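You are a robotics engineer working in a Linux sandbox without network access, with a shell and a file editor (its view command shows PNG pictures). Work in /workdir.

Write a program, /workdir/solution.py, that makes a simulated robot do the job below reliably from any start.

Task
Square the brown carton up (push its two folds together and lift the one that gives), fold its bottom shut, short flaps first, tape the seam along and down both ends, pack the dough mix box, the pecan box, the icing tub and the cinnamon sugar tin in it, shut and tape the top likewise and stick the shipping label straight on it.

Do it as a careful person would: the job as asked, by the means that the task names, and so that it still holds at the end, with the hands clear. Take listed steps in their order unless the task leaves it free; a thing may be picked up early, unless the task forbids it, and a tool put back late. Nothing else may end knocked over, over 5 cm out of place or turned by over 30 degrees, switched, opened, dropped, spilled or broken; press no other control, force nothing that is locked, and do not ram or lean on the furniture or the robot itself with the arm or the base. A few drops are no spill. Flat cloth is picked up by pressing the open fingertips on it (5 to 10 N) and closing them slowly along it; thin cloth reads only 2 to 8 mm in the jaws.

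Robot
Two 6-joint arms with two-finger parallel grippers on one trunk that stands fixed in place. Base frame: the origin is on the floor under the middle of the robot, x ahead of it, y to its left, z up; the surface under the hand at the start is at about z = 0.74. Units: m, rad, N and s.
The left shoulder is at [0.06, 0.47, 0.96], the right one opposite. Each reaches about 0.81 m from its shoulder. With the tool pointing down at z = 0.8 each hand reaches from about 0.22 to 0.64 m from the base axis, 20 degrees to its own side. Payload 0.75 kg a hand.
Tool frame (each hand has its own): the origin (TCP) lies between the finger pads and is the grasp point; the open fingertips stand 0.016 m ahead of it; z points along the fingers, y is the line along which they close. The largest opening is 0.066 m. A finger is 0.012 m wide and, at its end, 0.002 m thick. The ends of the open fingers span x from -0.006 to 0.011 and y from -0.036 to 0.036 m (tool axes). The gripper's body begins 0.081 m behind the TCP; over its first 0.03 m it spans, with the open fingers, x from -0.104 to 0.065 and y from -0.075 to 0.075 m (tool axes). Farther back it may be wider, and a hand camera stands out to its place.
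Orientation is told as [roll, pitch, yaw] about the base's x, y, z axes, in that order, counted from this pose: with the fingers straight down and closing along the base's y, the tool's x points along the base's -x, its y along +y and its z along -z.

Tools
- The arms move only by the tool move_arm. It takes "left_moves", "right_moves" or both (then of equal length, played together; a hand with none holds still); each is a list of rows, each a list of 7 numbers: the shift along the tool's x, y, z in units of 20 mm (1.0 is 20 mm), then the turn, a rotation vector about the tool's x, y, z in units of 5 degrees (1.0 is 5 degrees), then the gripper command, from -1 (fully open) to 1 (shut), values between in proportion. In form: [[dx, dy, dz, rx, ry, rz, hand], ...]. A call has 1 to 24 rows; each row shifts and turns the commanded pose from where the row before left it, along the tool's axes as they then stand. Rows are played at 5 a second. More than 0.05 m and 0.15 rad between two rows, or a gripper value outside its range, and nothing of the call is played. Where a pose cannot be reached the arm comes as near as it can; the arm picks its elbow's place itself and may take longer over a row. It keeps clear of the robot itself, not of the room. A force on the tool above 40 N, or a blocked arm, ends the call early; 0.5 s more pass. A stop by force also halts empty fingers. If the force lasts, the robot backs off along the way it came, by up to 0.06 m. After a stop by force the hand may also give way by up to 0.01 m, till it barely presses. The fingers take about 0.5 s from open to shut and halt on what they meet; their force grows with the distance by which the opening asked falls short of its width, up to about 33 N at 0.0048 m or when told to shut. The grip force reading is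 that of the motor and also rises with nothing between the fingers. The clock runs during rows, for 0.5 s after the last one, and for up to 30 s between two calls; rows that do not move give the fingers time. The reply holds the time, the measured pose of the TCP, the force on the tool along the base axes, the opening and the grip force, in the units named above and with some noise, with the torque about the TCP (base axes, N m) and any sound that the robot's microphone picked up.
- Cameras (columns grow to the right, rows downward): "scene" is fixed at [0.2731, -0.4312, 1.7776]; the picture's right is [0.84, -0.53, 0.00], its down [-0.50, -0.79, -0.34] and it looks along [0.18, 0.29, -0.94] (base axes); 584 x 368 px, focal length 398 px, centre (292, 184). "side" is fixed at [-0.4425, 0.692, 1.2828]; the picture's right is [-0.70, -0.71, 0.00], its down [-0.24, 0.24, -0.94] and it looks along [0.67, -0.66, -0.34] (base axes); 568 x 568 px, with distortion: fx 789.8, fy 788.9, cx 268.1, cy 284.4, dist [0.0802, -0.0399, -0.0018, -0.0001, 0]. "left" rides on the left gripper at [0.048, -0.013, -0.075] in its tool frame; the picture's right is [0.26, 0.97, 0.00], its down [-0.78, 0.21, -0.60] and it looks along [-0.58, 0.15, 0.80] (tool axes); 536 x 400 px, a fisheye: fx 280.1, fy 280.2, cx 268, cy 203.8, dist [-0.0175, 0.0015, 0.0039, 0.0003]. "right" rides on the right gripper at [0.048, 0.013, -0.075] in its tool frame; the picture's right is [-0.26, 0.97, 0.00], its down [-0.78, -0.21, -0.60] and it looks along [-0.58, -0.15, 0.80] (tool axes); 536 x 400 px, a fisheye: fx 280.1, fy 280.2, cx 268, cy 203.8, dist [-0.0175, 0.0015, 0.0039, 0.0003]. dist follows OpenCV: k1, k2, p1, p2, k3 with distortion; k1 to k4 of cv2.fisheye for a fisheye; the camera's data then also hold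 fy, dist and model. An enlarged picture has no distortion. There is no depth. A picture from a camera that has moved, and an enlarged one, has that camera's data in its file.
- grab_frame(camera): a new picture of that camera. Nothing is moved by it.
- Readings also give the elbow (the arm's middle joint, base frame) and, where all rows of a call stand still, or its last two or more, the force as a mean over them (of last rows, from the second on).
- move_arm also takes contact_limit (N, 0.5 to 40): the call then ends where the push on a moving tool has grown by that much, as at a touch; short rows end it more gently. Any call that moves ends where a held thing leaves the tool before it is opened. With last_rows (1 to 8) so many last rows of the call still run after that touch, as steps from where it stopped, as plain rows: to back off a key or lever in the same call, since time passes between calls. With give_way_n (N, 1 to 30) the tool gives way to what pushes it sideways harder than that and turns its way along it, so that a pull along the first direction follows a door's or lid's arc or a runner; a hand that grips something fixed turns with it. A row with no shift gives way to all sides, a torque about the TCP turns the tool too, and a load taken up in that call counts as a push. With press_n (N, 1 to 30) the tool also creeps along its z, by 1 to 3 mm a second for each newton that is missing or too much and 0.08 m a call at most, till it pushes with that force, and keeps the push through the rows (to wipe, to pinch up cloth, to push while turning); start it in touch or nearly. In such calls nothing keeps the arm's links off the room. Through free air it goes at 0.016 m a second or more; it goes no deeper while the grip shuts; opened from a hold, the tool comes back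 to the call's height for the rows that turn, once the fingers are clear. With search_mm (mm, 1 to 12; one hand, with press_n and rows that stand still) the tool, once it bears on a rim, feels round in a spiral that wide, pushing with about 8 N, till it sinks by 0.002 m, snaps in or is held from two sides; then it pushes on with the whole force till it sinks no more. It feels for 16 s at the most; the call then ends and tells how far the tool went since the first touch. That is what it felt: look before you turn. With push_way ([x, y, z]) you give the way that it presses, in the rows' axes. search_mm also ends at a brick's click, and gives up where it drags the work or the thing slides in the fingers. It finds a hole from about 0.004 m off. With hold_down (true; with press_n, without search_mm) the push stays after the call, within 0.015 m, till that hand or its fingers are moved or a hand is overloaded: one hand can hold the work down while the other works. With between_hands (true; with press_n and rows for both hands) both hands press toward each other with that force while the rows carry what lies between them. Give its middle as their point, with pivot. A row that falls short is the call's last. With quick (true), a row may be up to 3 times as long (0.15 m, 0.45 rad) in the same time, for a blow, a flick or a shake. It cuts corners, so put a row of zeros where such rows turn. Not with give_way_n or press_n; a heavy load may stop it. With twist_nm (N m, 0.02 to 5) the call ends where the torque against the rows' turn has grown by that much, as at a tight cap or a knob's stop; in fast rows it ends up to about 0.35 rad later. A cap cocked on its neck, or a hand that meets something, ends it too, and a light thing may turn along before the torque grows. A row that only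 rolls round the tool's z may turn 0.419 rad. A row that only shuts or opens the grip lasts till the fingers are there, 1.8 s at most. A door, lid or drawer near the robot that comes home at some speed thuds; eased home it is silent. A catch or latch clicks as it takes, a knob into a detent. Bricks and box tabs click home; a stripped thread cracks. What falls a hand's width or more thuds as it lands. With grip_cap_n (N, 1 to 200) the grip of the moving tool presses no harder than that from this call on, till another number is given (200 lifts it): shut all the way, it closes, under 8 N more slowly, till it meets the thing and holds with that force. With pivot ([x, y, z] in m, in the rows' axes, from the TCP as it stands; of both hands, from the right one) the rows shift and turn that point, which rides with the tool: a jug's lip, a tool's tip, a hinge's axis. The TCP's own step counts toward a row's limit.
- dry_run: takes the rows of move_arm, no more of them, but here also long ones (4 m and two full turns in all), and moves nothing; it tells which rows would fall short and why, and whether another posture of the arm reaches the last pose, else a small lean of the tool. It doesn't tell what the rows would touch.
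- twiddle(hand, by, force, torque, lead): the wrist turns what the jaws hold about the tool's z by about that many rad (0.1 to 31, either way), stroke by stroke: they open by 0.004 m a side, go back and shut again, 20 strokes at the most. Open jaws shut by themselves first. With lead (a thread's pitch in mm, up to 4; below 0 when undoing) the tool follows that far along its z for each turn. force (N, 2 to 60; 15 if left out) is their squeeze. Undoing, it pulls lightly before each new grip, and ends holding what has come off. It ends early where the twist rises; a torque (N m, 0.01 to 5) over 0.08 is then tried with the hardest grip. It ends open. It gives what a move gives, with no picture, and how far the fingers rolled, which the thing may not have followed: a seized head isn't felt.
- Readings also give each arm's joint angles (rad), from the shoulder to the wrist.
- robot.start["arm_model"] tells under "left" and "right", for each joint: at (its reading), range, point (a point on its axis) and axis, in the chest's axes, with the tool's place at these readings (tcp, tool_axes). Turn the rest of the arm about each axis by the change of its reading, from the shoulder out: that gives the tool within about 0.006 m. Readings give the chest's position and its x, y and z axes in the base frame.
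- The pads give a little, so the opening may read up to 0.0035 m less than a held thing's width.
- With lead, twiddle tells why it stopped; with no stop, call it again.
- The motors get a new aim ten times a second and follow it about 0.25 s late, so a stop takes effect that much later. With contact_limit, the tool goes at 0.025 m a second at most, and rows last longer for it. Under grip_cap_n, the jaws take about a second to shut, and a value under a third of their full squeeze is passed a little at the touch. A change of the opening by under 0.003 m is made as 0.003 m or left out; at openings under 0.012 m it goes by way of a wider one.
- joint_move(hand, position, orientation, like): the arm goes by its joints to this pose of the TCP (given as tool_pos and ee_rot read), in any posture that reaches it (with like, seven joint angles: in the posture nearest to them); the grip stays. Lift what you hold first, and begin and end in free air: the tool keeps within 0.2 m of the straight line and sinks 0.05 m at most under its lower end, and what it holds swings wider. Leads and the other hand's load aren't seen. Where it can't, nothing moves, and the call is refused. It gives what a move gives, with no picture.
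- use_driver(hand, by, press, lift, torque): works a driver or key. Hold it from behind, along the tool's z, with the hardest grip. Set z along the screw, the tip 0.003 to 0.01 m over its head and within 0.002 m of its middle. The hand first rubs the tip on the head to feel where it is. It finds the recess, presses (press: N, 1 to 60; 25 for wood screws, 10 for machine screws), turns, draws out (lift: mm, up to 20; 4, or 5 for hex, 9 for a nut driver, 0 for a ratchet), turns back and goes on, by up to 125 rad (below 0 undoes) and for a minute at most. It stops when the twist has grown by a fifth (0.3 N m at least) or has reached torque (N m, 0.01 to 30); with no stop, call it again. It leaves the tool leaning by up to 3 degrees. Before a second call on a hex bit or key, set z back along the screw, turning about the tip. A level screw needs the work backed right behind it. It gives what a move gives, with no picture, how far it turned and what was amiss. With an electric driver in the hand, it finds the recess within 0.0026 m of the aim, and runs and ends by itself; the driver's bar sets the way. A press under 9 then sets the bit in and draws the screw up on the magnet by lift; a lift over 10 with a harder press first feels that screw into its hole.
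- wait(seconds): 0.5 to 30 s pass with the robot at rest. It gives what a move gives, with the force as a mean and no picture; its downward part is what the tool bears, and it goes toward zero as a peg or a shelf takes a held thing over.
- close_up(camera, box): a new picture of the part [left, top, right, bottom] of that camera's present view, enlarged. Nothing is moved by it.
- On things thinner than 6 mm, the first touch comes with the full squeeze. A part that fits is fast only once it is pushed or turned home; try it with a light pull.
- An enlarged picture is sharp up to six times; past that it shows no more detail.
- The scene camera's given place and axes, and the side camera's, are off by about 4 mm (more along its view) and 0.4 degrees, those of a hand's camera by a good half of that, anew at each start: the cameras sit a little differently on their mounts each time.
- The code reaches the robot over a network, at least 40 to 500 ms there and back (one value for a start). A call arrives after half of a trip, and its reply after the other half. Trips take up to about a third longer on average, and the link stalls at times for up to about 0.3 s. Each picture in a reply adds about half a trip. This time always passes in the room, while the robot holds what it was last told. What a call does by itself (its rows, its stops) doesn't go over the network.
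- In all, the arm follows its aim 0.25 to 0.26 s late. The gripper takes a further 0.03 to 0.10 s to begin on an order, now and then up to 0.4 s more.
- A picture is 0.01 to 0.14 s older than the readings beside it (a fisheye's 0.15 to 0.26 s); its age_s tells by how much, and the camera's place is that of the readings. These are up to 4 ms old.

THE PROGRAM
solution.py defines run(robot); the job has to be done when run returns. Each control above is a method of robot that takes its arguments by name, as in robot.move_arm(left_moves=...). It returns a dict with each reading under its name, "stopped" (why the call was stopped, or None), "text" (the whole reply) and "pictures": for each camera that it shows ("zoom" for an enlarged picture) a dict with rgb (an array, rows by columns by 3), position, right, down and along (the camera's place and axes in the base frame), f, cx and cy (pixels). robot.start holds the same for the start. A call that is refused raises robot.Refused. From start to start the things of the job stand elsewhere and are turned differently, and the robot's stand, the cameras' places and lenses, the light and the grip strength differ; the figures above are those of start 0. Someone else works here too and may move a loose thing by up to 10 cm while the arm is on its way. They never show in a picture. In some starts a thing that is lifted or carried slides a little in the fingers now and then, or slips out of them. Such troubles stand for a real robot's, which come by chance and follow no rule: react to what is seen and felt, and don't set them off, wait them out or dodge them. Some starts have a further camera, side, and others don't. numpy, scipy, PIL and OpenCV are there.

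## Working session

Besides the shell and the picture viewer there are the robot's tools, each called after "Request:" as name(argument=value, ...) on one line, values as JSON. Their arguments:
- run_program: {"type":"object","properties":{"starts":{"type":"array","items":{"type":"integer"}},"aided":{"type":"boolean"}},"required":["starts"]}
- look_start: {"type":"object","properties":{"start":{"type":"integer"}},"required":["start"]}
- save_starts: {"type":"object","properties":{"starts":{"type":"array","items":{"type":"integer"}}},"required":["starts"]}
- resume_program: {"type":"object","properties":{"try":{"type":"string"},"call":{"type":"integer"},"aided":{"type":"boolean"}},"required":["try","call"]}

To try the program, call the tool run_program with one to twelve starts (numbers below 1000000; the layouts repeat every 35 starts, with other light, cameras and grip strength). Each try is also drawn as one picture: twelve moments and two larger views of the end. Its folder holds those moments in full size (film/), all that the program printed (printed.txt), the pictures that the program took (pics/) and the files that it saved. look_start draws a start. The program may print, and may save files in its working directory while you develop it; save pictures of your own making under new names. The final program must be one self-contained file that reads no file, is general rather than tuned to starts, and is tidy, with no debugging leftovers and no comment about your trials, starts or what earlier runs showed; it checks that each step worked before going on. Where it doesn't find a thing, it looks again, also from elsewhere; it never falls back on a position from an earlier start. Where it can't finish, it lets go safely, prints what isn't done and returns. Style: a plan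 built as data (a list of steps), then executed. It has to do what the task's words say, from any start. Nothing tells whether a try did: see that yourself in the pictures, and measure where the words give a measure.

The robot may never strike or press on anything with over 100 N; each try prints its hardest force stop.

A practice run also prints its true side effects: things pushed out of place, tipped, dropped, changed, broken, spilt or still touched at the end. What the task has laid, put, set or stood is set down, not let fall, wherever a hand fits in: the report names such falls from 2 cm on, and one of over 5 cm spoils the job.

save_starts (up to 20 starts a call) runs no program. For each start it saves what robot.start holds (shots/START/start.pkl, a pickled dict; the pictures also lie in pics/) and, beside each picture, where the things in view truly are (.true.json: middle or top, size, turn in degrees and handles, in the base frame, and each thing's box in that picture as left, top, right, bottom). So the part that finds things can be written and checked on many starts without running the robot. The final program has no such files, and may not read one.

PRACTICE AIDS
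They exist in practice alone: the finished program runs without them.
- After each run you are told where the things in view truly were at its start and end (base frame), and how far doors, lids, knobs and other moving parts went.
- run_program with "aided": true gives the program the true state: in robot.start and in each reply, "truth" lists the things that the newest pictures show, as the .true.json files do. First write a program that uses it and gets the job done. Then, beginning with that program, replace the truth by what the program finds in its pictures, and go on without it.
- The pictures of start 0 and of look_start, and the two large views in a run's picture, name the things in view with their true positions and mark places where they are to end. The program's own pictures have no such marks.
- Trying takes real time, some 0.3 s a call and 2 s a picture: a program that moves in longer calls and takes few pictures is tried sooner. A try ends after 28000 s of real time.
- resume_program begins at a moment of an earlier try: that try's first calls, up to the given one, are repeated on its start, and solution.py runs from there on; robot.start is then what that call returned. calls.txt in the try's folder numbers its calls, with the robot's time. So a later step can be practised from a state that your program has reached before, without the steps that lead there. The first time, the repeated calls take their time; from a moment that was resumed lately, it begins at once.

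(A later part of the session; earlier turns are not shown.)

```bash
cd /workdir; sed -n 330,700p src/f_steps.py
```

```text
        see('pinch', None)
        self.go(hand, way.poses[4:-2], step=0.012, spin=4)
        see('carried')
        arms.feel(hand, -UP, 0.025)
        see('down', None)
        arms.grip(hand, OPEN)
        self.go(hand, way.poses[-2:], step=0.015)
        self.look_for(goal)

    def look_for(self, goal):
        """Check that the carton has been stood up or laid down as meant."""
        self.expected = [self.box]
        self.model(goal)
        if type(self.look()) is not type(goal):
            raise Unfinished('the carton has not turned over')

    def clamping(self, track, squeeze, options):
        """Ways for two fingertips that take the carton by its end walls, and lead it through places and axes."""
        def fingertip(end):
            def path(lean, away, roll):
                toward = turn(UP, away) @ vec(0, end, 0)
                R = frame(leaning(toward, lean), x=-UP) @ turn(UP, -end * roll)

                def pose(middle, axes, out, push=0):
                    u = end * axes[:, 1]
                    return holding(middle + (HALF_LONG + out) * u, axes @ R, SHUT, -push * u)

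                return ([pose(*track[0], 0.05).but(0.04 * UP), pose(*track[0], 0.025), pose(*track[0], 0)]
                        + [pose(*stop, 0, squeeze) for stop in track]
                        + [pose(*track[-1], 0.02), pose(*track[-1], 0.05).but(0.04 * UP)])
            return path

        return [self.arms.choose(hand, fingertip(hand.side), options, ignore=('carton', 'flaps')) for hand in self.arms.hands]

    def clamp(self, plan, goal):
        ways = self.approach(plan)
        self.expected = [goal()]
        self.move(*(way.poses[1] for way in ways))
        self.arms.settle(*self.arms.hands)
        self.move(*(way.poses[2:4] for way in ways), step=0.008)
        see('touch', None)
        self.move(*(way.poses[3:-2] for way in ways), step=0.006, spin=3)
        see('led', None)
        self.move(*(way.poses[-2:] for way in ways), step=0.008)
        self.look_for(goal())

    def sliding(self, box, goal, leans):
        track = [(box.c + (goal.c - box.c) * t - 0.025 * UP, turn(UP, box.facing + (goal.facing - box.facing) * t))
                 for t in np.linspace(0, 1, 5)]
        return self.clamping(track, 5, [option for option in choices(leans, (0, -20, 20, -40, -55), (0, 180))
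                                        if np.sin(option[1] * DEG) * np.cos(option[2] * DEG) > 0.4])

    def tipping(self, box):
        lever = vec(-HALF_WIDE - 0.048, 0, WALL + FLAP - 0.03)

        def stop(angle):
            R = turn(vec(0, 1, 0), angle)
            ahead = max(0, ((R - turn(vec(0, 1, 0), 50)) @ lever)[0])
            middle = box.at(0, -0.048 + ahead, TABLE - box.c[2] + (R @ lever)[2] + 0.003 * (angle > 0))
            return middle, box.R @ turn(vec(0, 1, 0), min(angle, 48))

        return self.clamping([stop(angle) for angle in np.linspace(0, 90, 10)], 12,
                             [(0.01 * abs(away), 97, away, roll) for away in (0, -10, 10) for roll in range(-180, 180, 15)])

    def clearance(self, blocks):
        """How far some blocks keep from the feeder, the gun and the board."""
        corners = np.concatenate([block.corners() for block in blocks])
        points = ((corners[:, None] + corners) / 2).reshape(-1, 3)
        return min(block.distance(points).min() for name in (FEEDER.name, GUN.name, 'board') for block in self.room[name])

    def swivel(self):
        """Slide and turn the carton to where both hands reach its ends with level fingers."""
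        goals = [Carton(vec(*self.place, self.look().c[2]) + (0.01, aside, 0), 6, self.box.angles.values()) for aside in (0, -0.025, -0.05)]
        goal = max(goals, key=lambda goal: min(0.025, self.clearance(goal.walls() + goal.tipped().walls())))
        log('   goal', goal.c, self.clearance(goal.walls() + goal.tipped().walls()))
        self.clamp(lambda: self.sliding(self.box, goal, (40, 32, 50, 60)), lambda: goal)

    def straighten(self, slack):
        """Slide the open carton back to its place, if it has strayed farther than some slack."""
        box = self.look()
        goal = Carton((*self.place, box.c[2]), FACING, box.angles.values())
        strayed = max(np.linalg.norm(goal.c - box.c), 0.15 * DEG * abs(box.facing - FACING), slack + self.eyes.edge + 0.06 - box.c[0])
        if strayed > (slack, np.inf, slack / 2)[self.attempt % 3]:
            self.clamp(lambda: self.sliding(self.box, goal, (50, 56, 62)), lambda: goal)

    def tip_over(self):
        """Lay the carton on its far wall, with its open top toward the robot."""
        if isinstance(self.look(), Carton):
            self.clamp(lambda: self.tipping(self.box), lambda: self.box.tipped())

    def fold_short(self):
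        """Fold both short flaps in, and wedge the right hand's fingers between their edges to keep them down."""
        arms, left, right, angles = self.arms, self.left, self.right, np.linspace(0, 97, 9)

        def two_tips(lean):
            box = self.box
            R = frame(leaning(box.u, lean), x=box.u)
            ready = holding(box.on(LEFT, min(0, box.angles[LEFT]), 0.066, 0.03), R, OPEN)
            poses = [holding(box.on(LEFT, a, 0.066), R, OPEN) for a in angles]
            return [ready.but(0.03 * UP + 0.01 * box.u), ready] + poses + [poses[-1].but(0.09 * box.u + 0.05 * UP)]

        def one_pad(lean, tilt):
            box = self.box
            R = frame(turn(box.u, -tilt) @ leaning(-box.u, lean), x=-box.v)
            pad = TIP + vec(0, 0.033 * np.sign(-box.u @ R[:, 1]), 0)
            ready = holding(box.on(RIGHT, min(0, box.angles[RIGHT]), 0.07, 0.02), R, OPEN, offset=pad)
            poses = [holding(box.on(RIGHT, a, 0.07), R, OPEN, offset=pad) for a in angles]
            wedge = holding(box.at(0.006, -0.005, -0.025), R, OPEN)
            return [ready.but(0.045 * UP), ready] + poses + [wedge.but(0.012 * UP), wedge, wedge.but(-0.14 * R[:, 2])]

        def plan():
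            rules = dict(ignore=('flaps',), touch=('carton',))
            return (arms.choose(right, one_pad, choices((8, 14), (12, 18, 6, 24)), **rules),
                    arms.choose(left, two_tips, choices((58, 52, 65, 72)), **rules))

        wedger, pusher = self.approach(plan)
        self.move(pusher.poses[1], wedger.poses[1], step=0.015)
        arms.settle(left, right, within=0.003)
        self.move(pusher.poses[2:11], wedger.poses[2:11], step=0.01)
        see('shorts')
        self.go(right, wedger.poses[11:13], step=0.005)
        self.go(left, pusher.poses[11], step=0.015)
        see('wedged')
        self.model(self.box, {LEFT: 95, RIGHT: 95})

    def fold_long(self):
        """Fold both long flaps over the short ones, and keep them shut with the left hand's two fingertips."""
        arms, left, right = self.arms, self.left, self.right
        box = self.model(self.look(left), {LEFT: 95, RIGHT: 95})
        u, v = box.u, box.v

        def pinch(lean, side):
            def pose(angle, back, grip):
                hinge, along, _ = box.flap(FAR, angle)
                z = -along * np.cos(lean * DEG) - u * np.sin(lean * DEG)
                return holding(hinge + 0.038 * along + 0.072 * u - back * z, frame(z, x=-side * u), grip)

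            now = box.angles[FAR]
            return ([pose(now, 0.09, jaw(0.05)), pose(now, 0, jaw(0.05))]
                    + [pose(a, 0, SHUT) for a in (*np.linspace(now, 64, 5)[1:], 52, 40)] + [pose(40, 0.09, jaw(0.03))])

        def finger(lean, away):
            def pose(angle, along=0.07, off=0.003):
                return holding(box.on(NEAR, angle, 0.062, off) + along * u, R, SHUT)

            toward, now = heading(box.facing + away), min(0, box.angles[NEAR])
            R = frame(leaning(toward, lean), x=toward)
            return ([pose(now, off=0.03).but(0.05 * UP), pose(now, off=0.03)] + [pose(a) for a in (now, 15, 30, 45, 60, 75, 88)]
                    + [pose(88, -0.04), pose(90, -0.04, 0.08)])

        rules = dict(ignore=('flaps',), touch=('carton',), gap=0.01)
        bender = arms.choose(left, pinch, choices((52, 58, 46, 64, 70), (1, -1)), **rules)
        closer = arms.choose(right, finger, choices((35, 28, 45), (210, 230, 190)), **rules)
        note('S3', bender, closer)
        arms.enter(bender)
        arms.settle(left, within=0.003)
        self.go(left, bender.poses[1], step=0.015)
        arms.grip(left, SHUT)
        see('pinch')
        self.go(left, bender.poses[2:6], spin=4)
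        see('bent')
        if left.width > 0.009:
            raise Unfinished('the far flap catches on a short one')
        arms.grip(right, SHUT)
        self.go(right, right.goal.but(-0.14 * right.goal.R[:, 2]), step=0.012)
        self.model(box, {FAR: 60})
        arms.enter(closer)
        self.go(right, closer.poses[1], step=0.015)
        self.move([bender.poses[k].but(push=-force * v) for k, force in zip((5, 5, 5, 5, 6, 7, 7), (0, 3, 4, 3, 1.5, 0, 0))],
                  closer.poses[2:9], step=0.01, spin=4)
        see('near')
        self.go(right, closer.poses[9], step=0.015)
        self.go(right, closer.poses[9].but(-0.006 * UP, push=-12 * UP), step=0.005)
        arms.grip(left, jaw(0.03))
        self.go(left, bender.poses[8], step=0.015)
        self.model(box, {NEAR: 90, FAR: 35})
        see('released')
        self.hold_shut(0.035)
        self.go(right, [closer.poses[9], closer.poses[10]], step=0.015)
        self.holding_shut = True
        see('held')

    def hold_shut(self, aside):
        """Press both long flaps down with the left hand's two fingertips, coming from the side of one that stands up."""
        box, left = self.box, self.left

        def straddle(lean, along):
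            R = frame(leaning(box.u, lean), x=box.u)
            return [holding(box.at(along, part * aside, up), R, OPEN)
                    for part, up in ((1, 0.095), (0.9, 0.055), (0.35, 0.038), (0, 0.02), (0, 0.002))]

        way = self.arms.choose(left, straddle, choices((50, 56, 44), (0.045, 0.06)), ignore=('flaps',), touch=('carton',), gap=0.01)
        self.arms.enter(way)
        self.go(left, way.poses[1:], step=0.01)
        self.go(left, way.poses[-1].but(-0.008 * UP, push=-14 * UP), step=0.005)
        self.model(box, dict.fromkeys(SIDES, 90))

    def splay(self):
        """Bend both long flaps outward: the right hand pinches the near one, and the left pushes the far one against it."""
        arms, left, right, angles = self.arms, self.left, self.right, (-12, -24, -36, -46, -54, -40, -25)

        def one_tip(lean, away, side):
            def pose(angle, off=-0.004, force=0):
                return holding(box.on(FAR, angle, 0.064, off) + 0.04 * box.u, R, SHUT, force * box.flap(FAR, angle)[2])

            box = self.box
            toward = heading(box.facing + 90 + away)
            R = frame(leaning(toward, lean), x=side * toward)
            return ([pose(0, -0.035).but(0.06 * UP), pose(0, -0.035), pose(0, -0.012)]
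                    + [pose(a, force=min(7, -0.3 * a) * (k < 5)) for k, a in enumerate(angles)] + [pose(-10).but(0.07 * UP)])

        def pinch(side, lean):
            def pose(angle, back, grip):
                hinge, along, _ = box.flap(NEAR, angle)
                z = -along * np.cos(lean * DEG) + box.u * np.sin(lean * DEG)
                return holding(hinge + 0.045 * along + 0.04 * box.u - back * z, frame(z, x=side * box.u), grip)

            box, now = self.box, self.box.angles[NEAR]
            return ([pose(now, 0.09, jaw(0.05)), pose(now, 0.05, jaw(0.05)), pose(now, 0, jaw(0.05))]
                    + [pose(min(a, now), 0, SHUT) for a in angles] + [pose(-25, 0.09, jaw(0.03))])

        def plan():
            rules = dict(touch=('carton', 'flaps'), gap=0.01)
            return arms.pair(arms.ways(left, one_tip, choices((45, 52, 60), (0, 15, 30), (1, -1)), **rules),
                             arms.ways(right, pinch, choices((1, -1), (10, 20, 0, 30)), **rules))

        ways = self.approach(plan)
        self.move(*(way.poses[1:3] for way in ways), step=0.012)
        arms.grip(right, SHUT)
        see('in')
        self.move(*(way.poses[3:8] for way in ways), step=0.006, spin=3)
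        see('wide')
        self.move(*(way.poses[8:10] for way in ways), step=0.01)
        arms.grip(right, jaw(0.03))
        self.move(*(way.poses[10] for way in ways), step=0.015)
        self.model(self.box, {FAR: -25, NEAR: -25})
        box = self.look()
        if max(box.angles[FAR], box.angles[NEAR]) > -12:
            raise Unfinished('the long flaps do not stay spread')

    def reach_for(self, hand, thing, plan):
        """Hover over a thing and look again, till it is still where it was seen last. Returns the way down to it."""
        if self.attempt:
            self.park(hand)
            self.eyes.again(thing, hand)
        way, moved = plan(*self.eyes.places[thing.name]), np.inf
        for _ in range(5):
            self.arms.enter(way)
            if moved < 0.012:
                self.arms.settle(hand, within=0.003)
                return way
            before = self.eyes.places[thing.name][0]
            foot, facing = self.eyes.again(thing, hand)
            way, moved = plan(foot, facing), np.linalg.norm(foot - before)
            if moved > 0.004: log('   MOVED', thing.name, foot - before)
        raise Unfinished('the %s does not stay in its place' % thing.name)

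    def check_grip(self, hand, thing, width):
        if not -0.008 < hand.width - width < 0.005:
            raise Unfinished('the %s is not in the %s hand' % (thing.name, hand.name))

    def pick(self, hand, good, leans):
        """Take one of the goods from where it stands."""
        arms, height = self.arms, good.size[2] - 0.02
        if hand.weight:
            return

        def grasp(lean):
            return frame(leaning(vec(1, 0, 0), lean), x=vec(1, 0, 0))

        def plan(foot, facing):
            def path(lean, yaw):
                down = holding(foot + height * UP, turn(UP, facing + yaw) @ grasp(lean), OPEN)
                return [down.but(-0.08 * down.R[:, 2]), down.but(-0.03 * down.R[:, 2]), down, down.but(0.09 * UP, grip=SHUT)]

            yaws = range(0, 360, 30 if good.round else 180)
            return arms.choose(hand, path, [(0.06 * k, lean, yaw) for k, lean in enumerate(leans) for yaw in yaws],
                               touch=(good.name,), ignore=('carton',) if isinstance(self.box, Sleeve) else (), gap=0.01)

        way = self.reach_for(hand, good, plan)
        self.go(hand, way.poses[1], step=0.012)
        arms.settle(hand)
        self.go(hand, way.poses[2], step=0.008)
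        arms.play({hand: [hand.goal.but(grip=SHUT)] * 7}, grip_cap_n=20)
        self.check_grip(hand, good, good.size[1])
        del self.room[good.name]
        R = grasp(way.option[0])
        self.held[hand] = good, R
        sole = TIP - height * UP @ R
        spots = [vec(x, 0, z) for x in np.linspace(-0.5, 0.5, 3) * (good.size[0] - good.size[1]) for z in (0.026, good.size[2] - 0.024)]
        hand.carry(np.array([(*(sole + spot @ R), good.size[1] / 2) for spot in spots]), good.weight, sole)
        self.go(hand, way.poses[3], step=0.012)
        self.check_grip(hand, good, good.size[1])

    def put(self, way, good):
        """Go down a way with one of the goods till it stands, let go, and go back up."""
        arms, hand = self.arms, way.hand
        arms.settle(hand, within=0.003)
        self.go(hand, way.poses[1:], step=0.01)
        self.check_grip(hand, good, good.size[1])
        if arms.feel(hand, -UP, 0.04) is None:
            raise Unfinished('the %s finds nothing to stand on' % good.name)
        hand.carry()
        arms.grip(hand, jaw(good.size[1] + 0.012), grip_cap_n=200)
        self.go(hand, [pose.but(grip=hand.goal.grip) for pose in way.poses[-2::-1]], step=0.015)
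        arms.grip(hand, OPEN)

    def set_aside(self, hand):
        """Stand what a hand holds on its waiting place on the deck."""
        good, grasp = self.held[hand]

        def path(yaw):
            down = holding(good.waiting + 0.012 * UP, turn(UP, yaw) @ grasp, SHUT, offset=hand.point)
            return [down.but(0.09 * UP), down.but(0.04 * UP), down]

        options = [(2 * np.sin((yaw - WAITING_HEADING) * DEG) ** 2 * (not good.round), yaw) for yaw in range(0, 360, 30)]
        way = self.arms.choose(hand, path, options, touch=('stand',), width=good.size[1])
        self.arms.enter(way)
        self.put(way, good)
        self.eyes.note(good, good.waiting, way.option[0])

    def relay(self, good):
        """Bring one of the goods out of the carton's way, and within the right hand's reach."""
        if self.eyes.places[good.name][0][2] != DECK:
            self.pick(self.left, good, (15, -15, 25, -25, 35, -35, 45, -45))
            self.set_aside(self.left)

    def pack(self, good):
        """Set one of the goods into its quarter of the carton, tilted so that the hand keeps to the middle."""
        hand, (along, across) = self.right, good.berth
        if self.attempt and not hand.weight and self.eyes.packed(self.look(), good):
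            return
        self.park(self.left)
        self.pick(hand, good, (-12,))
        grasp = self.held[hand][1]

        def path(tilt):
            def pose(part, height):
                R = turn(box.u, -np.sign(across) * tilt * part) @ turn(UP, box.facing + 90 * np.sign(along)) @ grasp
                return holding(box.at(along * (0.6 + 0.4 * part), across * part, height - WALL), R, SHUT, offset=hand.point)

            box = self.box
            return [pose(0.3, WALL + FLAP + 0.03), pose(0.5, 0.14), pose(1, 0.09), pose(1, 0.026)]

        def plan():
            return [self.arms.choose(hand, path, choices((12, 15, 9)), touch=('carton',), gap=0.005, width=good.size[1])]

        self.seen = not self.attempt
        self.put(*self.approach(plan), good)
        see('packed', 'scene')

    def take_gun(self):
        """Lift the tape gun by its handle, and keep in mind where it belongs."""
        def plan(foot, facing):
            def path(skew, roll, slant):
                R = turn(UP, facing + skew) @ turn(vec(1, 0, 0), roll) @ gun_grasp(slant)
                down = holding(foot + turn(UP, facing) @ GUN_GRIP + 0.029 * UP, R, jaw(0.05), offset=PADS)
                return [down.but(0.09 * UP, grip=OPEN), down.but(0.05 * UP), down, down.but(0.04 * UP, grip=SHUT),
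                        down.but(0.16 * UP, grip=SHUT), down.but(0.3 * UP, R=R @ turn(vec(0, 1, 0), 35), grip=SHUT)]

            return self.arms.choose(hand, path, choices((0, -7, 7, -14, 14), (0, -6, 6), (15, 5)), touch=('table', GUN.name), gap=0.01)

        hand, grasp = self.right, gun_grasp(GUN_SLANT)
        way = self.reach_for(hand, GUN, plan)
        note('gun', way)
        self.gun_place = self.gun_place or (*self.eyes.places[GUN.name], way)
        self.go(hand, way.poses[1:3], step=0.01)
        self.arms.settle(hand)
        self.arms.play({hand: [hand.goal.but(grip=SHUT)] * 6}, grip_cap_n=200)
        self.check_grip(hand, GUN, 0.023)
        self.go(hand, way.poses[3:5], step=0.012)
```

```bash
cd /workdir; cat src/c_room.py src/g_plan.py src/h_run.py; ls -d runs/137*
```

```text
TABLE = 0.74
FINGER_BALLS = np.array([(0, 1, 15, 1), (9, 1, 15, 1), (-1, 4, 2, 4), (9, 4, 2, 4), (-4, 7, -12, 7), (9, 7, -12, 7),
                         (-8, 10, -28, 10), (10, 10, -28, 10), (-11, 13, -45, 13), (11, 13, -45, 13),
                         (-11, 13, -66, 13), (11, 13, -66, 13)]) / 1000
BODY_BALLS = np.array([(x, y, -90, 14) for x in (-17, 17) for y in (-62, -37, -12, 12, 37, 62)]
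                      + [(52, 17, -82, 17), (-90, 0, -118, 28), (-55, 0, -120, 22)]
                      + [(0, 0, z, 38) for z in (-130, -165, -200)]) / 1000
CUBE = np.array(list(itertools.product((-1, 1), repeat=3)))
DRUM = np.array([heading(angle) + end * UP for angle in range(0, 360, 20) for end in (-1, 1)])
BRACKET, BODY = 6 + 13, 6 + len(BODY_BALLS)


class Block:
    """A piece of the room: a box, or a drum that stands in that box."""

    def __init__(self, centre, size, R=np.eye(3), drum=False):
        self.centre, self.half, self.R, self.drum = np.array(centre, float), np.array(size, float) / 2, R, drum

    def moved(self, foot, facing):
        return Block(foot + turn(UP, facing) @ self.centre, 2 * self.half, turn(UP, facing) @ self.R, self.drum)

    def corners(self):
        return self.centre + ((DRUM if self.drum else CUBE) * self.half) @ self.R.T

    def distance(self, points):
        d = (points - self.centre) @ self.R
        if self.drum:
            d[..., 0], d[..., 1] = np.hypot(d[..., 0], d[..., 1]), 0
        d = np.abs(d) - self.half
        return np.linalg.norm(np.maximum(d, 0), axis=-1) + np.minimum(d.max(-1), 0)


def balls(hand, q, width):
    """Centres and radii of balls that fill the forearm, the hand's body, the fingers and the load, in this order."""
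    p, R, wrist, elbow = hand.chain.forward(q)
    own = np.vstack([BODY_BALLS * vec(1, -hand.side, 1, 1), FINGER_BALLS, FINGER_BALLS * vec(1, -1, 1, 1), hand.load])
    spread = np.repeat((0, 0.5, -0.5, 0), (len(BODY_BALLS), len(FINGER_BALLS), len(FINGER_BALLS), len(hand.load)))
    places = own[:, :3] + np.multiply.outer(np.multiply.outer(width, spread), (0, 1, 0))
    along = np.linspace(0.15, 1, 6)[:, None]
    centres = np.concatenate([wrist[..., None, :] + along * (elbow - wrist)[..., None, :],
                              p[..., None, :] + places @ np.swapaxes(R, -1, -2)], -2)
    return centres, np.concatenate([np.full(6, 0.04), own[:, 3]])


def route(free, start, goal, low, high, detour):
    """Postures that lead from start to goal by free straight legs, found by growing two trees."""
    chance = np.random.default_rng(detour)
    trees = [[start]], [[goal]]
    found = [start, goal] if not detour and free(start, goal) else None
    for k in range(1500):
        if found:
            break
        mine, others = trees[k % 2], trees[1 - k % 2]
        aim = np.clip(start + (goal - start) * chance.random() + chance.normal(0, 0.25 + k / 600, 6), low, high)
        base = min(mine, key=lambda way: np.abs(way[-1] - aim).sum())
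        aim = base[-1] + (aim - base[-1]) * chance.uniform(0.3, 1)
        if abs(aim[4]) > 0.15 and free(base[-1], aim):
            mine.append(base + [aim])
            meet = min(others, key=lambda way: np.abs(way[-1] - aim).sum())
            if free(aim, meet[-1]):
                found = (mine[-1] + meet[::-1])[::1 - 2 * (k % 2)]
    if not found:
        return None
    way, k = [], 0
    while k < len(found) - 1:
        k = next(j for j in range(len(found) - 1, k, -1) if j == k + 1 or not detour and free(found[k], found[j]))
        way.append(found[k])
    return way


class Way:
    """Poses of one hand that it can go through, with the choice that gave them, their joint angles and openings."""

    def __init__(self, hand, option, poses, q, widths, merit):
        self.hand, self.option, self.poses, self.q, self.widths, self.merit = hand, option, poses, q, widths, merit


class Mover(Arms):
    """Arms that know the room: they pick ways that they can follow, and travel around things."""

    def __init__(self, robot):
        super().__init__(robot)
        self.room = {'table': [Block((0.7, 0, TABLE - 0.1), (1.1, 3, 0.2))],
                     'stand': [Block((-0.13, 0, 0.73), (0.6, 1.5, 0.2))],
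                     'mast': [Block((-0.2, 0, 1.3), (0.11, 0.11, 1), drum=True)]}
        self.refused = []

    def other(self, hand):
        return self.left if hand is self.right else self.right

    def gaps(self, hand, q, width, touch=(), ignore=()):
        """The least gap to the room; the fingers and the load may meet what is to be touched."""
        centres, radii = balls(hand, q, width)
        base = Block(hand.chain.shoulder - 0.05 * UP, (0.16, 0.16, 0.24))
        bracket = np.linalg.norm(centres[..., :6, :] - centres[..., BRACKET:BRACKET + 1, :], axis=-1).min(-1)
        gaps = [(base.distance(centres[..., 6:, :]) - radii[6:]).min(-1), 2 * (bracket - 0.066)]
        for name, blocks in self.room.items():
            n = BODY if name in touch else None
            gaps += [(b.distance(centres[..., :n, :]) - radii[:n]).min(-1) for b in blocks if name not in ignore]
        return np.min(gaps, axis=0)

    def ways(self, hand, make, options, touch=(), ignore=(), width=0.0, gap=0.02):
        """The ways that the hand can follow, best first. Each option is a cost followed by arguments for make."""
        if not options:
            return []
        paths = [make(*option[1:]) for option in options]
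        p, R = (np.array([[getattr(pose, k) for pose in path] for path in paths]) for k in 'pR')
        widths = np.maximum(width, 0.033 * (1 - np.array([[pose.grip for pose in path] for path in paths])))
        found = []
        for flipped in (False, True):
            q, room = hand.chain.inverse(p.reshape(-1, 3), R.reshape(-1, 3, 3), flipped)
            q, room = q.reshape(len(paths), -1, 6), room.reshape(len(paths), -1)
            ease = np.minimum(room - 0.07, np.abs(q[..., 4]) - 0.2).min(1) / 0.2
            smooth = np.abs(np.diff(q, axis=1)).max((1, 2), initial=0) < 1.0
            for k in np.flatnonzero((ease > 0) & smooth):
                clear = self.gaps(hand, q[k], widths[k], touch, ignore).min() / gap
                cost = options[k][0] + 0.02 * np.abs(q[k, 0] - hand.q).max() + 0.3 * flipped
                cost += sum(np.abs(q[k, 0] - posture).max() < 0.2 for posture in self.refused)
                if clear > 0:
                    merit = min(ease[k], 1) + min(clear, 1) - cost
                    found.append(Way(hand, options[k][1:], paths[k], q[k], widths[k], merit))
        return sorted(found, key=lambda way: -way.merit)

    def choose(self, hand, make, options, **rules):
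        found = self.ways(hand, make, options, **rules)
        if not found:
            raise Unfinished('the %s hand has no free way within its reach' % hand.name)
        return found[0]

    def pair(self, lefts, rights):
        """The best two ways that the hands can go side by side."""
        def merit(ways):
            (a, ra), (b, rb) = (balls(way.hand, way.q, way.widths) for way in ways)
            apart = (np.linalg.norm(a[:, :, None] - b[:, None], axis=-1) - ra[:, None] - rb).min()
            return ways[0].merit + ways[1].merit + min(apart / 0.015, 2) if apart > 0 else -np.inf

        best = max(itertools.product(lefts[:8], rights[:8]), key=merit, default=None)
        if best is None or merit(best) == -np.inf:
            raise Unfinished('the hands have no free way side by side')
        return best

    def legs(self, hand, goal, ignore, detour):
        """Postures that lead to a goal, clear of the room and of the other arm."""
        other = self.other(hand)
        there, sizes = balls(other, other.q, other.width)

        def gaps(q):
            centres, radii = balls(hand, q, hand.width)
            apart = np.linalg.norm(centres[..., None, :] - there, axis=-1) - radii[:, None] - sizes
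            return np.minimum(self.gaps(hand, q, hand.width, ignore=ignore), apart.min((-1, -2)) - 0.01)

        ends = np.array([hand.q, goal])
        at_ends = gaps(ends) - 0.004

        def free(a, b):
            q = np.linspace(a, b, 3 + int(np.abs(b - a) @ vec(20, 20, 15, 8, 8, 6)))
            needed = (at_ends + 0.04 * np.abs(q[:, None] - ends)[..., :3].max(-1)).min(-1)
            return np.all(gaps(q) > np.minimum(needed, 0.035))

        way = route(free, hand.q, goal, hand.chain.low + 0.1, hand.chain.high - 0.1, detour)
        if way is None:
            raise Unfinished('the %s arm finds no free route' % hand.name)
        strides = (1 + detour) * vec(0.6, 0.6, 0.6, 0.3, 0.3, 0.2)
        stops = [q for a, b in zip([hand.q] + way, way) for q in np.linspace(a, b, 2 + int(np.abs(b - a) @ strides))[1:]]
        return [q for q in stops[:-1] if abs(q[4]) > 0.12] + stops[-1:]

    def travel(self, hand, goal, ignore=()):
        """Go to a posture by the joints; where the robot refuses a leg, take another route."""
        for detour in range(5):
            if all(self.jump(hand, q) for q in self.legs(hand, goal, ignore, detour)):
                return
        self.refused.append(goal)
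        raise Unfinished('the %s arm refuses every route' % hand.name)

    def enter(self, *ways):
        """Take up the first pose of each way."""
        for way in ways:
            if way.poses[0].grip != way.hand.goal.grip:
                self.grip(way.hand, way.poses[0].grip)
            self.travel(way.hand, way.q[0])


TAPING = (Job.look,), (Job.fetch_gun,), (Job.tape,), (Job.return_gun,), (Job.check_tape,)
PLAN = [('look round', (Job.survey,)),
        *(('set the %s aside' % good.name, (Job.relay, good)) for good in GOODS),
        ('square the carton', (Job.line_up,), (Job.unfold,), (Job.overbend,)),
        ('stand it bottom up', (Job.stand_up,)),
        ('fold the bottom', (Job.straighten, 0.03), (Job.fold_short,), (Job.fold_long,)),
        ('tape the bottom', *TAPING),
        ('turn the carton to face the robot', (Job.swivel,)),
        ('lay it on its side', (Job.tip_over,)),
        ('stand it top up', (Job.stand_up,)),
        ('open the top wide', (Job.straighten, 0.02), (Job.splay,)),
        *(('pack the %s' % good.name, (Job.pack, good)) for good in GOODS),
        ('fold the top', (Job.straighten, 0.02), (Job.fold_short,), (Job.fold_long,)),
        ('tape the top', *TAPING),
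        ('stick the label on', (Job.fetch_label,), (Job.lay_label,)),
        ('press the label down', (Job.smooth_label,)),
        ('take the hands away', (Job.let_go,))]


def run(robot):
    job = Job(robot)
    for k, (name, *steps) in enumerate(PLAN):
        mishap = job.carry_out(steps)
        if mishap:
            job.carry_out(PLAN[-1][1:])
            print('Could not %s: %s.' % (name, mishap))
            print('Not done: %s.' % '; '.join(stage[0] for stage in PLAN[k:-1] or PLAN[k:]))
            return
    print('The carton is packed, taped and labelled.')
runs/137_start280
runs/137_start281
runs/137_start283
runs/137_start287
runs/137_start290
runs/137_start291
runs/137_start292
runs/137_start300
runs/137_start303
runs/137_start307
runs/137_start312
runs/137_start313
```

```bash
cd /workdir; sed -n 700,978p src/f_steps.py; cat src/b_arms.py
```

```text
        self.go(hand, way.poses[3:5], step=0.012)
        del self.room[GUN.name]
        self.held[hand] = GUN, grasp
        hand.carry(np.column_stack([(GUN_BALLS[:, :3] - GUN_GRIP) @ grasp + PADS, GUN_BALLS[:, 3]]), GUN_WEIGHT,
                   (GUN_ROLLER - GUN_GRIP) @ grasp + PADS)
        self.go(hand, way.poses[5])

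    def fetch_gun(self):
        """Take the tape gun, and let it swing in the fingers till it hangs against its stop."""
        arms, hand = self.arms, self.right
        if self.taped or hand.weight:
            return
        self.take_gun()
        arms.play({hand: [hand.goal] * 10}, grip_cap_n=14)
        arms.grip(hand, SHUT, grip_cap_n=200)
        self.check_grip(hand, GUN, 0.023)
        see('gun', P=hand.p)

    def tape(self):
        """Hold the long flaps shut, and run the gun up one end, along the seam and down the other end."""
        arms, left, right = self.arms, self.left, self.right
        if self.taped:
            return
        if not self.holding_shut:
            self.look()
            self.hold_shut(0)
            self.holding_shut = True
        box = self.box
        u, v, end, shift = box.u, box.v, HALF_LONG + 0.014, self.track * box.v
        idle, asides, snug = [], list(GUN_SEARCH), right.width

        def fingertip(lean, away):
            toward = heading(box.facing + away)
            R = frame(leaning(toward, lean), x=toward)
            return [holding(box.at(0.06, 0.064, up), R, SHUT) for up in (0.04, -0.002)]

        def roller(along, up, tilt, push=NO_PUSH):
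            R = turn(u, -GUN_DROOP) @ frame(-v, x=turn(v, tilt) @ -UP) @ gun_grasp(GUN_SLANT)
            return holding(box.at(along, -GUN_SWAY * push[2], up) + shift, R, SHUT, push, right.point)

        def on_top(along):
            return along, 0.014, np.interp(along, (-end, -0.04, 0.08), (first, middle, -30))

        def stroke(*tilts):
            nonlocal first, middle, last
            first, middle, last = tilts
            return ([roller(-end - 0.005, 0.028, first), roller(-end - 0.025, 0.01, first), roller(-end - 0.025, -0.038, first),
                     roller(-end + 0.02, -0.038, first)] + [roller(*on_top(a)) for a in np.linspace(-0.11, end + 0.015, 7)]
                    + [roller(end, 0, last), roller(end - 0.02, -0.045, last), roller(end + 0.03, -0.045, last + 15),
                       roller(end + 0.06, 0.05, last + 25)])

        def press(station, push, follow=0.8):
            """Press the roller on at a station and tell whether tape was drawn.

            The track follows the surface, but draws back when the gun begins to prise the fingers apart.
            """
            arms.heard = ''
            self.go(right, roller(*station, push), step=0.006, spin=3)
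            prised = right.width - snug - 0.0012
            shift[:] -= follow * unit(push) * (4 * prised if prised > 0 else unit(push) @ right.lag())
            drawn = arms.heard.count('rip')
            tell('%.3f %.3f' % station[:2])
            if follow and push[2] < 0 and right.working()[2] < box.c[2] - 0.004:
                raise Unfinished('the roller has slipped off the carton')
            return drawn

        def lay(stations, push, enough=np.inf):
            """Roll along stations; where no tape is drawn for a while, go back and try beside the track."""
            while stations:
                idle.append(stations.pop(0))
                if press(idle[-1], push):
                    idle[:-1], asides[:], enough, self.track = [], GUN_SEARCH, enough - 1, shift @ v
                elif len(idle) > 3 and enough > 0:
                    if not asides:
                        raise Unfinished('the tape does not stick')
                    self.go(right, right.goal.but(-0.008 * unit(push), push=NO_PUSH), step=0.006)
                    shift[:] += asides.pop(0) * v
                    self.go(right, roller(*idle[0]).but(-0.008 * unit(push)), step=0.01)
                    stations[:0], idle[:] = idle, []

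        def roll_off(along):
            """Roll on till the roller drops over the far edge, and tell where; a stretch that draws no tape is rolled again."""
            laid, sidesteps = idle[0][0], [0.009, -0.018]
            while along < 0.17:
                if press(on_top(along), -22 * UP, 0):
                    laid = along
                if along > laid + 0.033 and sidesteps:
                    shift[:] += sidesteps.pop(0) * v
                    self.go(right, [roller(*on_top(a)).but(0.014 * UP) for a in (along + 0.01, laid)], step=0.01)
                    along = laid
                elif right.lag()[2] > 0.005:
                    break
                else:
                    shift[2] -= 0.5 * right.lag()[2]
                    along += 0.006
            return along

        first = middle = last = 0
        rules = dict(ignore=('flaps', 'carton'))
        bracer = arms.choose(left, fingertip, choices((48, 42, 55), (45, 55, 35, 65)), gap=0.005, **rules)
        runner = arms.choose(right, stroke, choices((4, -4, -12), (-15, -22), (-70, -62)), width=0.022, **rules)
        note('tape', bracer, runner)
        stroke(*runner.option)
        arms.enter(runner)
        self.go(right, runner.poses[0])
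        arms.settle(right)
        self.go(right, runner.poses[1:3], step=0.015)
        self.go(left, left.goal.but(push=-50 * UP - 2 * u))
        reached = arms.feel(right, u, 0.06)
        if reached is None:
            raise Unfinished('the roller does not meet the carton')
        shift += u * (reached - 0.025)
        lay([(-end, -0.038, first)] * 4, 9.5 * u, 1)
        idle.clear()
        lay([(-end, up, first) for up in (-0.029, -0.02, -0.01, 0)], 9.5 * u, 1)
        wall = right.working() @ u
        for _ in range(5):
            press((-end + 0.004, 0.018, first), 4 * u, 0)
            if right.working() @ u > wall + 0.012:
                break
            shift[2] += 0.004
        press((-end + 0.018, 0.019, first), u, 0)
        press(on_top(-0.118), -22 * UP + u)
        idle.clear()
        lay([on_top(along) for along in np.arange(-0.118, -0.03, 0.014)], -22 * UP)
        self.holding_shut = False
        self.go(left, left.goal.but(0.05 * UP, push=NO_PUSH), step=0.015)
        arms.grip(left, SHUT)
        self.go(left, bracer.poses, step=0.015)
        lay([on_top(along) for along in np.arange(-0.022, 0.07, 0.014)], -22 * UP)
        self.go(left, left.goal.but(push=-50 * UP + 2 * u))
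        along = roll_off(0.07)
        drawn = sum(press((along, up, tilt), push, 0) for up, tilt, push in (
            (0.008, -40, -10 * UP - 2 * u), (0.004, -50, -4 * UP - 4 * u), (0.002, -60, -7 * u)))
        drawn += sum(press((along, 0.002, last), -9.5 * u) for _ in range(2))
        idle.clear()
        lay([(along, up, last) for up in (0.002, -0.008, -0.018, -0.026)], -9.5 * u, 2 - drawn)
        self.taped = True
        self.go(right, [roller(along + out, up, tilt) for out, up, tilt in (
            (0.02, -0.026, last), (0.04, -0.026, -50), (0.06, -0.02, -45), (0.07, 0.09, -45))], step=0.012)
        self.go(left, bracer.poses[0].but(0.05 * UP), step=0.015)
        tell('off')
        self.park(left)

    def return_gun(self):
        """Lay the tape gun back where it was taken from."""
        def back():
            foot, facing = self.eyes.again(GUN, hand)
            return np.linalg.norm(foot - self.gun_place[0]) < 0.035 and heading(facing) @ heading(self.gun_place[1]) > 0.92

        arms, hand = self.arms, self.right
        if not self.gun_place:
            return
        if not hand.weight and not back():
            self.take_gun()
        if hand.weight:
            way = self.gun_place[2]
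            arms.travel(hand, way.q[5])
            self.go(hand, way.poses[4].but(0.03 * UP), step=0.015, spin=4)
            self.go(hand, way.poses[3], step=0.01)
            arms.go(hand, way.poses[2].but(0.003 * UP, grip=SHUT), step=0.005)
            hand.carry()
            arms.grip(hand, jaw(0.05))
            self.go(hand, way.poses[1::-1], step=0.01)
            if not back():
                raise Unfinished('the tape gun does not lie in its place')
        log('   gun back', self.eyes.places[GUN.name][0] - self.gun_place[0], self.eyes.places[GUN.name][1] - self.gun_place[1])
        self.gun_place = None

    def check_tape(self):
        self.taped = False
        if not self.eyes.taped(self.look()):
            raise Unfinished('the seam is not taped all along')

    def fetch_label(self):
        """Pinch the label's free end with the left hand, and peel it off the feeder."""
        arms, hand = self.arms, self.left

        def plan(foot, facing):
            def path(skew, side, pitch):
                back, rise = -heading(facing), 0.024 * np.sin(pitch * DEG)
                at = holding(foot + turn(UP, facing) @ LABEL_GRIP, turn(UP, facing) @ label_grasp(skew, side, pitch), jaw(0.03))
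                return ([at.but(0.06 * UP - 0.05 * at.R[:, 2], grip=OPEN), at.but(0.02 * back), at, at.but(rise * UP, grip=SHUT)]
                        + [at.but(up * UP + out * back, grip=SHUT) for up, out in ((0.03, 0), (0.055, 0.02), (0.1, 0.04), (0.16, 0.04))])

            return arms.choose(hand, path, options, touch=(FEEDER.name,), gap=0.01)

        if len(hand.load):
            return
        self.look()
        layings = arms.ways(hand, self.laying, choices((0, 12, -12, 24, -24, -36, -48), (1, -1), LABEL_PITCHES), **LAYING)
        holds = {way.option[:2]: way.merit for way in reversed(layings)}
        options = [(cost - merit, *hold, pitch) for hold, merit in holds.items() for cost, pitch in choices((20, 30, 40))]
        self.park(self.right)
        way = self.reach_for(hand, FEEDER, plan)
        note('label', way)
        for pose in way.poses[1:3]:
            self.go(hand, pose, step=0.008)
            arms.settle(hand)
        arms.play({hand: [way.poses[3]] * 4})
        see('pinched', 'scene', hand.p, 0.12)
        hold = self.label_hold = way.option[:2]
        hand.carry(np.array([(*(TIP + vec(ahead, 0, -0.3 * ahead) @ label_grasp(*hold, 0)), 0.04) for ahead in (0.03, 0.07)]))
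        self.go(hand, way.poses[4:], step=0.005)
        self.seen = True

    def laying(self, skew, side, pitch, turned=0, shift=0):
        """The left hand's way with the label: down on an arc round its far end, and back out."""
        R = turn(UP, self.box.facing - 90 + turned) @ label_grasp(skew, side, pitch)
        arc = [0.1 * heading(angle)[:2] + (-0.057, 0.003) for angle in np.linspace(pitch + LABEL_DROOP, 10, 4)]
        track = [arc[0] + (0, 0.075), arc[0] + (0, 0.028), *arc, (0.093, 0.02), (0.103, 0.08)]
        return [holding(self.box.at(along, LABEL_ACROSS, up) + shift, R, SHUT) for along, up in track]

    def lay_label(self):
        """Line the label up over the near flap, lower its far end onto it, lay the rest down, and slip the finger out."""
        arms, hand = self.arms, self.left
        options = [(cost, *self.label_hold, pitch) for cost, pitch in choices(LABEL_PITCHES)]
        way, = self.approach(lambda: [arms.choose(hand, self.laying, options, **LAYING)])
        box, turned, shift = self.box, 0, np.zeros(3)
        meant = way.poses[1].p + way.poses[1].R @ TIP - 0.014 * leaning(box.u, 90 - way.option[2])
        for _ in range(3):
            self.go(hand, self.laying(*way.option, turned, shift)[1], step=0.01)
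            arms.settle(hand)
            found = self.eyes.label(box, meant, way.option[2] + LABEL_DROOP)
            if found is None and self.eyes.label_on_feeder():
                hand.carry()
                raise Unfinished('the label has stayed on the feeder')
            if found is None:
                break
            off, askew = meant - found[0], box.facing - 90 - found[1]
            turned, shift = turned + askew, np.clip(shift + off, -0.012, 0.012)
            if abs(askew) < 1.5 and np.linalg.norm(off) < 0.005:
                break
        poses = self.laying(*way.option, turned, shift)
        self.go(hand, poses[1:-2], step=0.005)
        see('laid', 'scene', box.c, 0.16)
        self.eyes.labelled = True
        hand.carry()
        arms.grip(hand, jaw(0.012))
        self.go(hand, poses[-2].but(grip=hand.goal.grip), step=0.004)
        self.go(hand, poses[-1].but(grip=hand.goal.grip))

    def smooth_label(self):
        """Press the label on from end to end, and check that it is straight."""
        arms, hand = self.arms, self.right

        def path(lean, side):
            box = self.box
            R = frame(leaning(-box.u, lean), x=side * box.u)
            return [holding(box.at(along, LABEL_ACROSS, up), R, jaw(0.04)) for along, up in (
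                (-0.038, 0.08), (-0.038, 0.016), (0, 0.016), (0.038, 0.016), (0.038, 0.08))]

        way, = self.approach(lambda: [arms.choose(hand, path, choices((15, 25, 5, 35), (1, -1)), touch=('carton', 'flaps'))])
        for pose in way.poses[1:4]:
            self.go(hand, pose, step=0.01)
            arms.settle(hand, within=0.003)
            if arms.feel(hand, -UP, 0.026) is None:
                raise Unfinished('the label is not felt')
            self.go(hand, [hand.goal.but(push=-10 * UP)] * 5)
            see('pressed', None)
            self.go(hand, pose, step=0.01)
        self.go(hand, way.poses[4])
        self.park(*arms.hands)
        found = self.eyes.label(self.box, self.box.at(0.057, LABEL_ACROSS, 0.005), 0)
        if found is None or abs(found[1] + 90 - self.box.facing) > 6:
            raise Unfinished('the label does not lie straight on the carton')

    def let_go(self):
        """Put down whatever the hands still hold, open them and take them away."""
        self.holding_shut = False
        self.withdraw()
        for hand in self.arms.hands:
            if hand.weight and self.held[hand][0] is GUN:
                self.return_gun()
            elif hand.weight:
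                self.set_aside(hand)
            hand.carry()
            self.arms.grip(hand, OPEN)
            self.park(hand)
class Unfinished(Exception):
    """A step could not be completed."""


OPEN, SHUT = -1.0, 1.0
NO_PUSH, NO_LOAD = np.zeros(3), np.zeros((0, 4))
TIP = vec(0.004, 0, 0.016)
STIFFNESS = vec(68, 900, 900, 100, 400, 40)
MOST_GIVE, MOST_TWIST = 0.068, 0.114
STICTION = vec(2, 0, 7, 4, 4.5, 2.5) / 1000, vec(0, 27, 0, 0, 0, 0) / 1000
SAG = vec(0, 4, 7, 0, 0, 0) / 1000, vec(0, 30, 0, 0, 0, 0) / 1000


def jaw(width):
    """The gripper command for an opening."""
    return float(np.clip(1 - 2 * width / 0.066, -1, 1))


class Pose:
    """A wanted place and axes of a tool, with its grip (None: as it is) and the force it is to exert."""

    def __init__(self, p, R, grip=None, push=NO_PUSH):
        self.p, self.R, self.grip, self.push = np.array(p, float), np.array(R, float), grip, np.array(push, float)

    def but(self, shift=0.0, **changes):
        return Pose(**{**vars(self), 'p': self.p + shift, **changes})

    def toward(self, other, part):
        return Pose(self.p + (other.p - self.p) * part, self.R @ rotmat(rotvec(self.R.T @ other.R) * part),
                    self.grip if other.grip is None else other.grip, self.push + (other.push - self.push) * part)


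def holding(point, R, grip=None, push=NO_PUSH, offset=TIP):
    """The pose that brings the fingertips, or another point given in the tool's frame, to a point of the room."""
    return Pose(point - R @ offset, R, grip, push)


class Hand:
    """One arm: its readings, the pose it is meant to have, and the command that makes up for its soft joints."""

    def __init__(self, name, start):
        self.name, self.side = name, 1 if name == 'left' else -1
        self.carry()
        self.nominal = self.chain = Chain(start['arm_model'][name], np.array(start['chest position']))
        self.read(start)
        self.goal, self.goal_q = Pose(self.p, self.R, OPEN), self.q
        self.aim_p, self.aim_R = self.p, TOOL_DOWN
        self.way, self.trim = np.zeros(6), np.zeros(6)

    def carry(self, load=NO_LOAD, weight=0, point=(0, 0, 0)):
        """Tell what is held: balls that fill it, its weight and the point that does its work, in the tool's frame."""
        self.load, self.weight, self.point = load, weight, vec(*point)

    def working(self):
        return self.p + self.R @ self.point

    def lag(self):
        """How far the working point is behind its wanted place."""
        return self.goal.p + self.goal.R @ self.point - self.working()

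    def read(self, reply):
        n = self.name
        R = Rotation.from_euler('xyz', reply[n + '_ee_rot']).as_matrix() @ TOOL_DOWN
        self.q = self.nominal.nearest(reply[n + '_tool_pos'], R, np.array(reply[n + '_joint angles'])[JOINTS])[0]
        self.p, self.R = self.chain.forward(self.q)[:2]
        self.width = reply[n + '_gripper_width']

    def halted(self):
        self.aim_p, self.aim_R = self.nominal.forward(self.q)[:2]
        self.goal, self.goal_q = Pose(self.p, self.R, self.goal.grip), self.q

    def most(self, point, force):
        """How many times a force can be exerted at a point, before the soft first joint has to be sent too far beyond it."""
        arm = (point - self.chain.shoulder) * (1, 1, 0)
        return STIFFNESS[0] * min(MOST_TWIST, MOST_GIVE / np.linalg.norm(arm)) / max(1e-3, abs(np.cross(arm, force)[2]))

    def command(self, pose, q):
        """The joint angles to ask for, so that the arm comes to rest in a pose."""
        change = q - self.goal_q
        self.way = np.clip(self.way + change / 0.002, -1, 1)
        self.trim = self.trim * np.exp(-np.abs(change).max() / 0.5)
        self.goal, self.goal_q = pose, q
        strain = self.chain.torques(q, pose.push * min(1, self.most(pose.p, pose.push)), self.point)
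        if self.weight:
            strain += self.chain.torques(q, self.weight * UP, self.load[:, :3].mean(0))
        strain /= STIFFNESS
        out = np.linalg.norm((pose.p - 0.15 * pose.R[:, 2] - self.chain.shoulder)[:2])
        return q + (STICTION[0] + STICTION[1] * out) * self.way - SAG[0] - SAG[1] * out + self.trim + strain

    def row(self, pose):
        """The row of move_arm that leads on to a pose."""
        p, R, _, _ = self.nominal.forward(self.command(pose, self.chain.nearest(pose.p, pose.R, self.goal_q)[0]))
        shift, twist = self.aim_R.T @ (p - self.aim_p), rotvec(self.aim_R.T @ R)
        part = 1 / max(1, np.linalg.norm(shift) / 0.049, np.linalg.norm(twist) / 0.148)
        self.aim_p, self.aim_R = self.aim_p + self.aim_R @ shift * part, self.aim_R @ rotmat(twist * part)
        return [float(v) for v in (*shift * part / 0.02, *twist * part / (5 * DEG), pose.grip)]

    def correct(self):
        """Take the present lag of the joints into the next commands."""
        lag = self.goal_q - self.q
        self.way = np.where(np.abs(lag) > 0.002, np.sign(lag), self.way)
        self.trim = np.clip(self.trim + lag, -0.06, 0.06)


class Arms:
    """Moves the hands through poses given in the base frame."""

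    def __init__(self, robot):
        self.robot = robot
        self.left, self.right = self.hands = Hand('left', robot.start), Hand('right', robot.start)
        self.reply, self.heard = robot.start, ''

    def take(self, reply):
        self.reply = reply
        self.heard += ' '.join(line for line in reply['text'].split('\n') if line.startswith('heard'))
        for hand in self.hands:
            hand.read(reply)
        return reply['stopped'] or ('out of reach' if 'out of reach' in reply['text'] else None)

    def play(self, paths, **options):
        """Play equally long lists of poses, one pose a row. Returns why it was stopped, if it was."""
        for first in range(0, len(next(iter(paths.values()))), 24):
            rows = {hand.name + '_moves': [hand.row(pose) for pose in path[first:first + 24]]
                    for hand, path in paths.items()}
            stopped = self.take(self.robot.move_arm(**rows, **options))
            if stopped:
                for hand in self.hands:
                    hand.halted()
                return stopped
        return None

    def jump(self, hand, q):
        """Go to a posture by the joints. Tells whether the robot found a way."""
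        before = copy.copy(hand)
        q = hand.command(Pose(*hand.chain.forward(q)[:2], hand.goal.grip), q)
        hand.aim_p, hand.aim_R, _, _ = hand.nominal.forward(q)
        angles = Rotation.from_matrix(hand.aim_R @ TOOL_DOWN.T).as_euler('xyz')
        try:
            stopped = self.take(self.robot.joint_move(hand=hand.name, position=hand.aim_p.tolist(),
                                                      orientation=angles.tolist(), like=np.insert(q, 2, 0).tolist()))
        except self.robot.Refused:
            vars(hand).update(vars(before))
            return False
        if stopped:
            for each in self.hands:
                each.halted()
            raise Unfinished('the %s arm was stopped on its way: %s' % (hand.name, stopped))
        return True

    def move(self, left=None, right=None, step=0.03, spin=6.0, **options):
        """Go through waypoints on straight lines; both hands pass theirs together."""
        ways = {h: (w if isinstance(w, list) else [w]) for h, w in zip(self.hands, (left, right)) if w is not None}
        paths = {h: [h.goal] for h in ways}
        for k in range(max(len(w) for w in ways.values())):
            legs = {h: (paths[h][-1], w[min(k, len(w) - 1)]) for h, w in ways.items()}
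            n = int(np.ceil(max(max(1, np.linalg.norm(b.p - a.p) / step, np.linalg.norm(b.push - a.push) / 4,
                                    np.linalg.norm(rotvec(a.R.T @ b.R)) / (spin * DEG)) for a, b in legs.values())))
            for h, (a, b) in legs.items():
                paths[h] += [a.toward(b, i / n) for i in range(1, n + 1)]
        return self.play({h: path[1:] for h, path in paths.items()}, **options)

    def go(self, hand, way, **options):
        return self.move(**{hand.name: way}, **options)

    def settle(self, *hands, within=0.002):
        """Bring hands that are in free air onto their poses."""
        for _ in range(3):
            off = [h for h in hands if np.linalg.norm(h.lag()) > within]
            if not off:
                return
            for hand in off:
                hand.correct()
            self.play({h: [h.goal] for h in off})

    def feel(self, hand, way, most):
        """Creep along a direction till the hand comes no farther. Returns how far it got, or None."""
        give = (hand.chain.torques(hand.q, way, hand.point) ** 2 / STIFFNESS).sum()
        stride, margin = np.clip(8 * give, 0.0015, 0.004), np.clip(6 * give, 0.001, 0.0028)
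        first, lag = hand.goal, []
        for gone in np.arange(stride, most + stride, stride):
            if self.go(hand, first.but(way * gone)):
                return (hand.p - first.p) @ way
            lag.append(hand.lag() @ way)
            if lag[-1] - min(lag) > margin:
                gone -= lag[-1] - min(lag)
                self.go(hand, first.but(way * gone))
                return gone
        return None

    def grip(self, hand, value, **options):
        return self.play({hand: [hand.goal.but(grip=value)] * 2}, **options)

    def wait(self, seconds):
        self.take(self.robot.wait(seconds=seconds))
```

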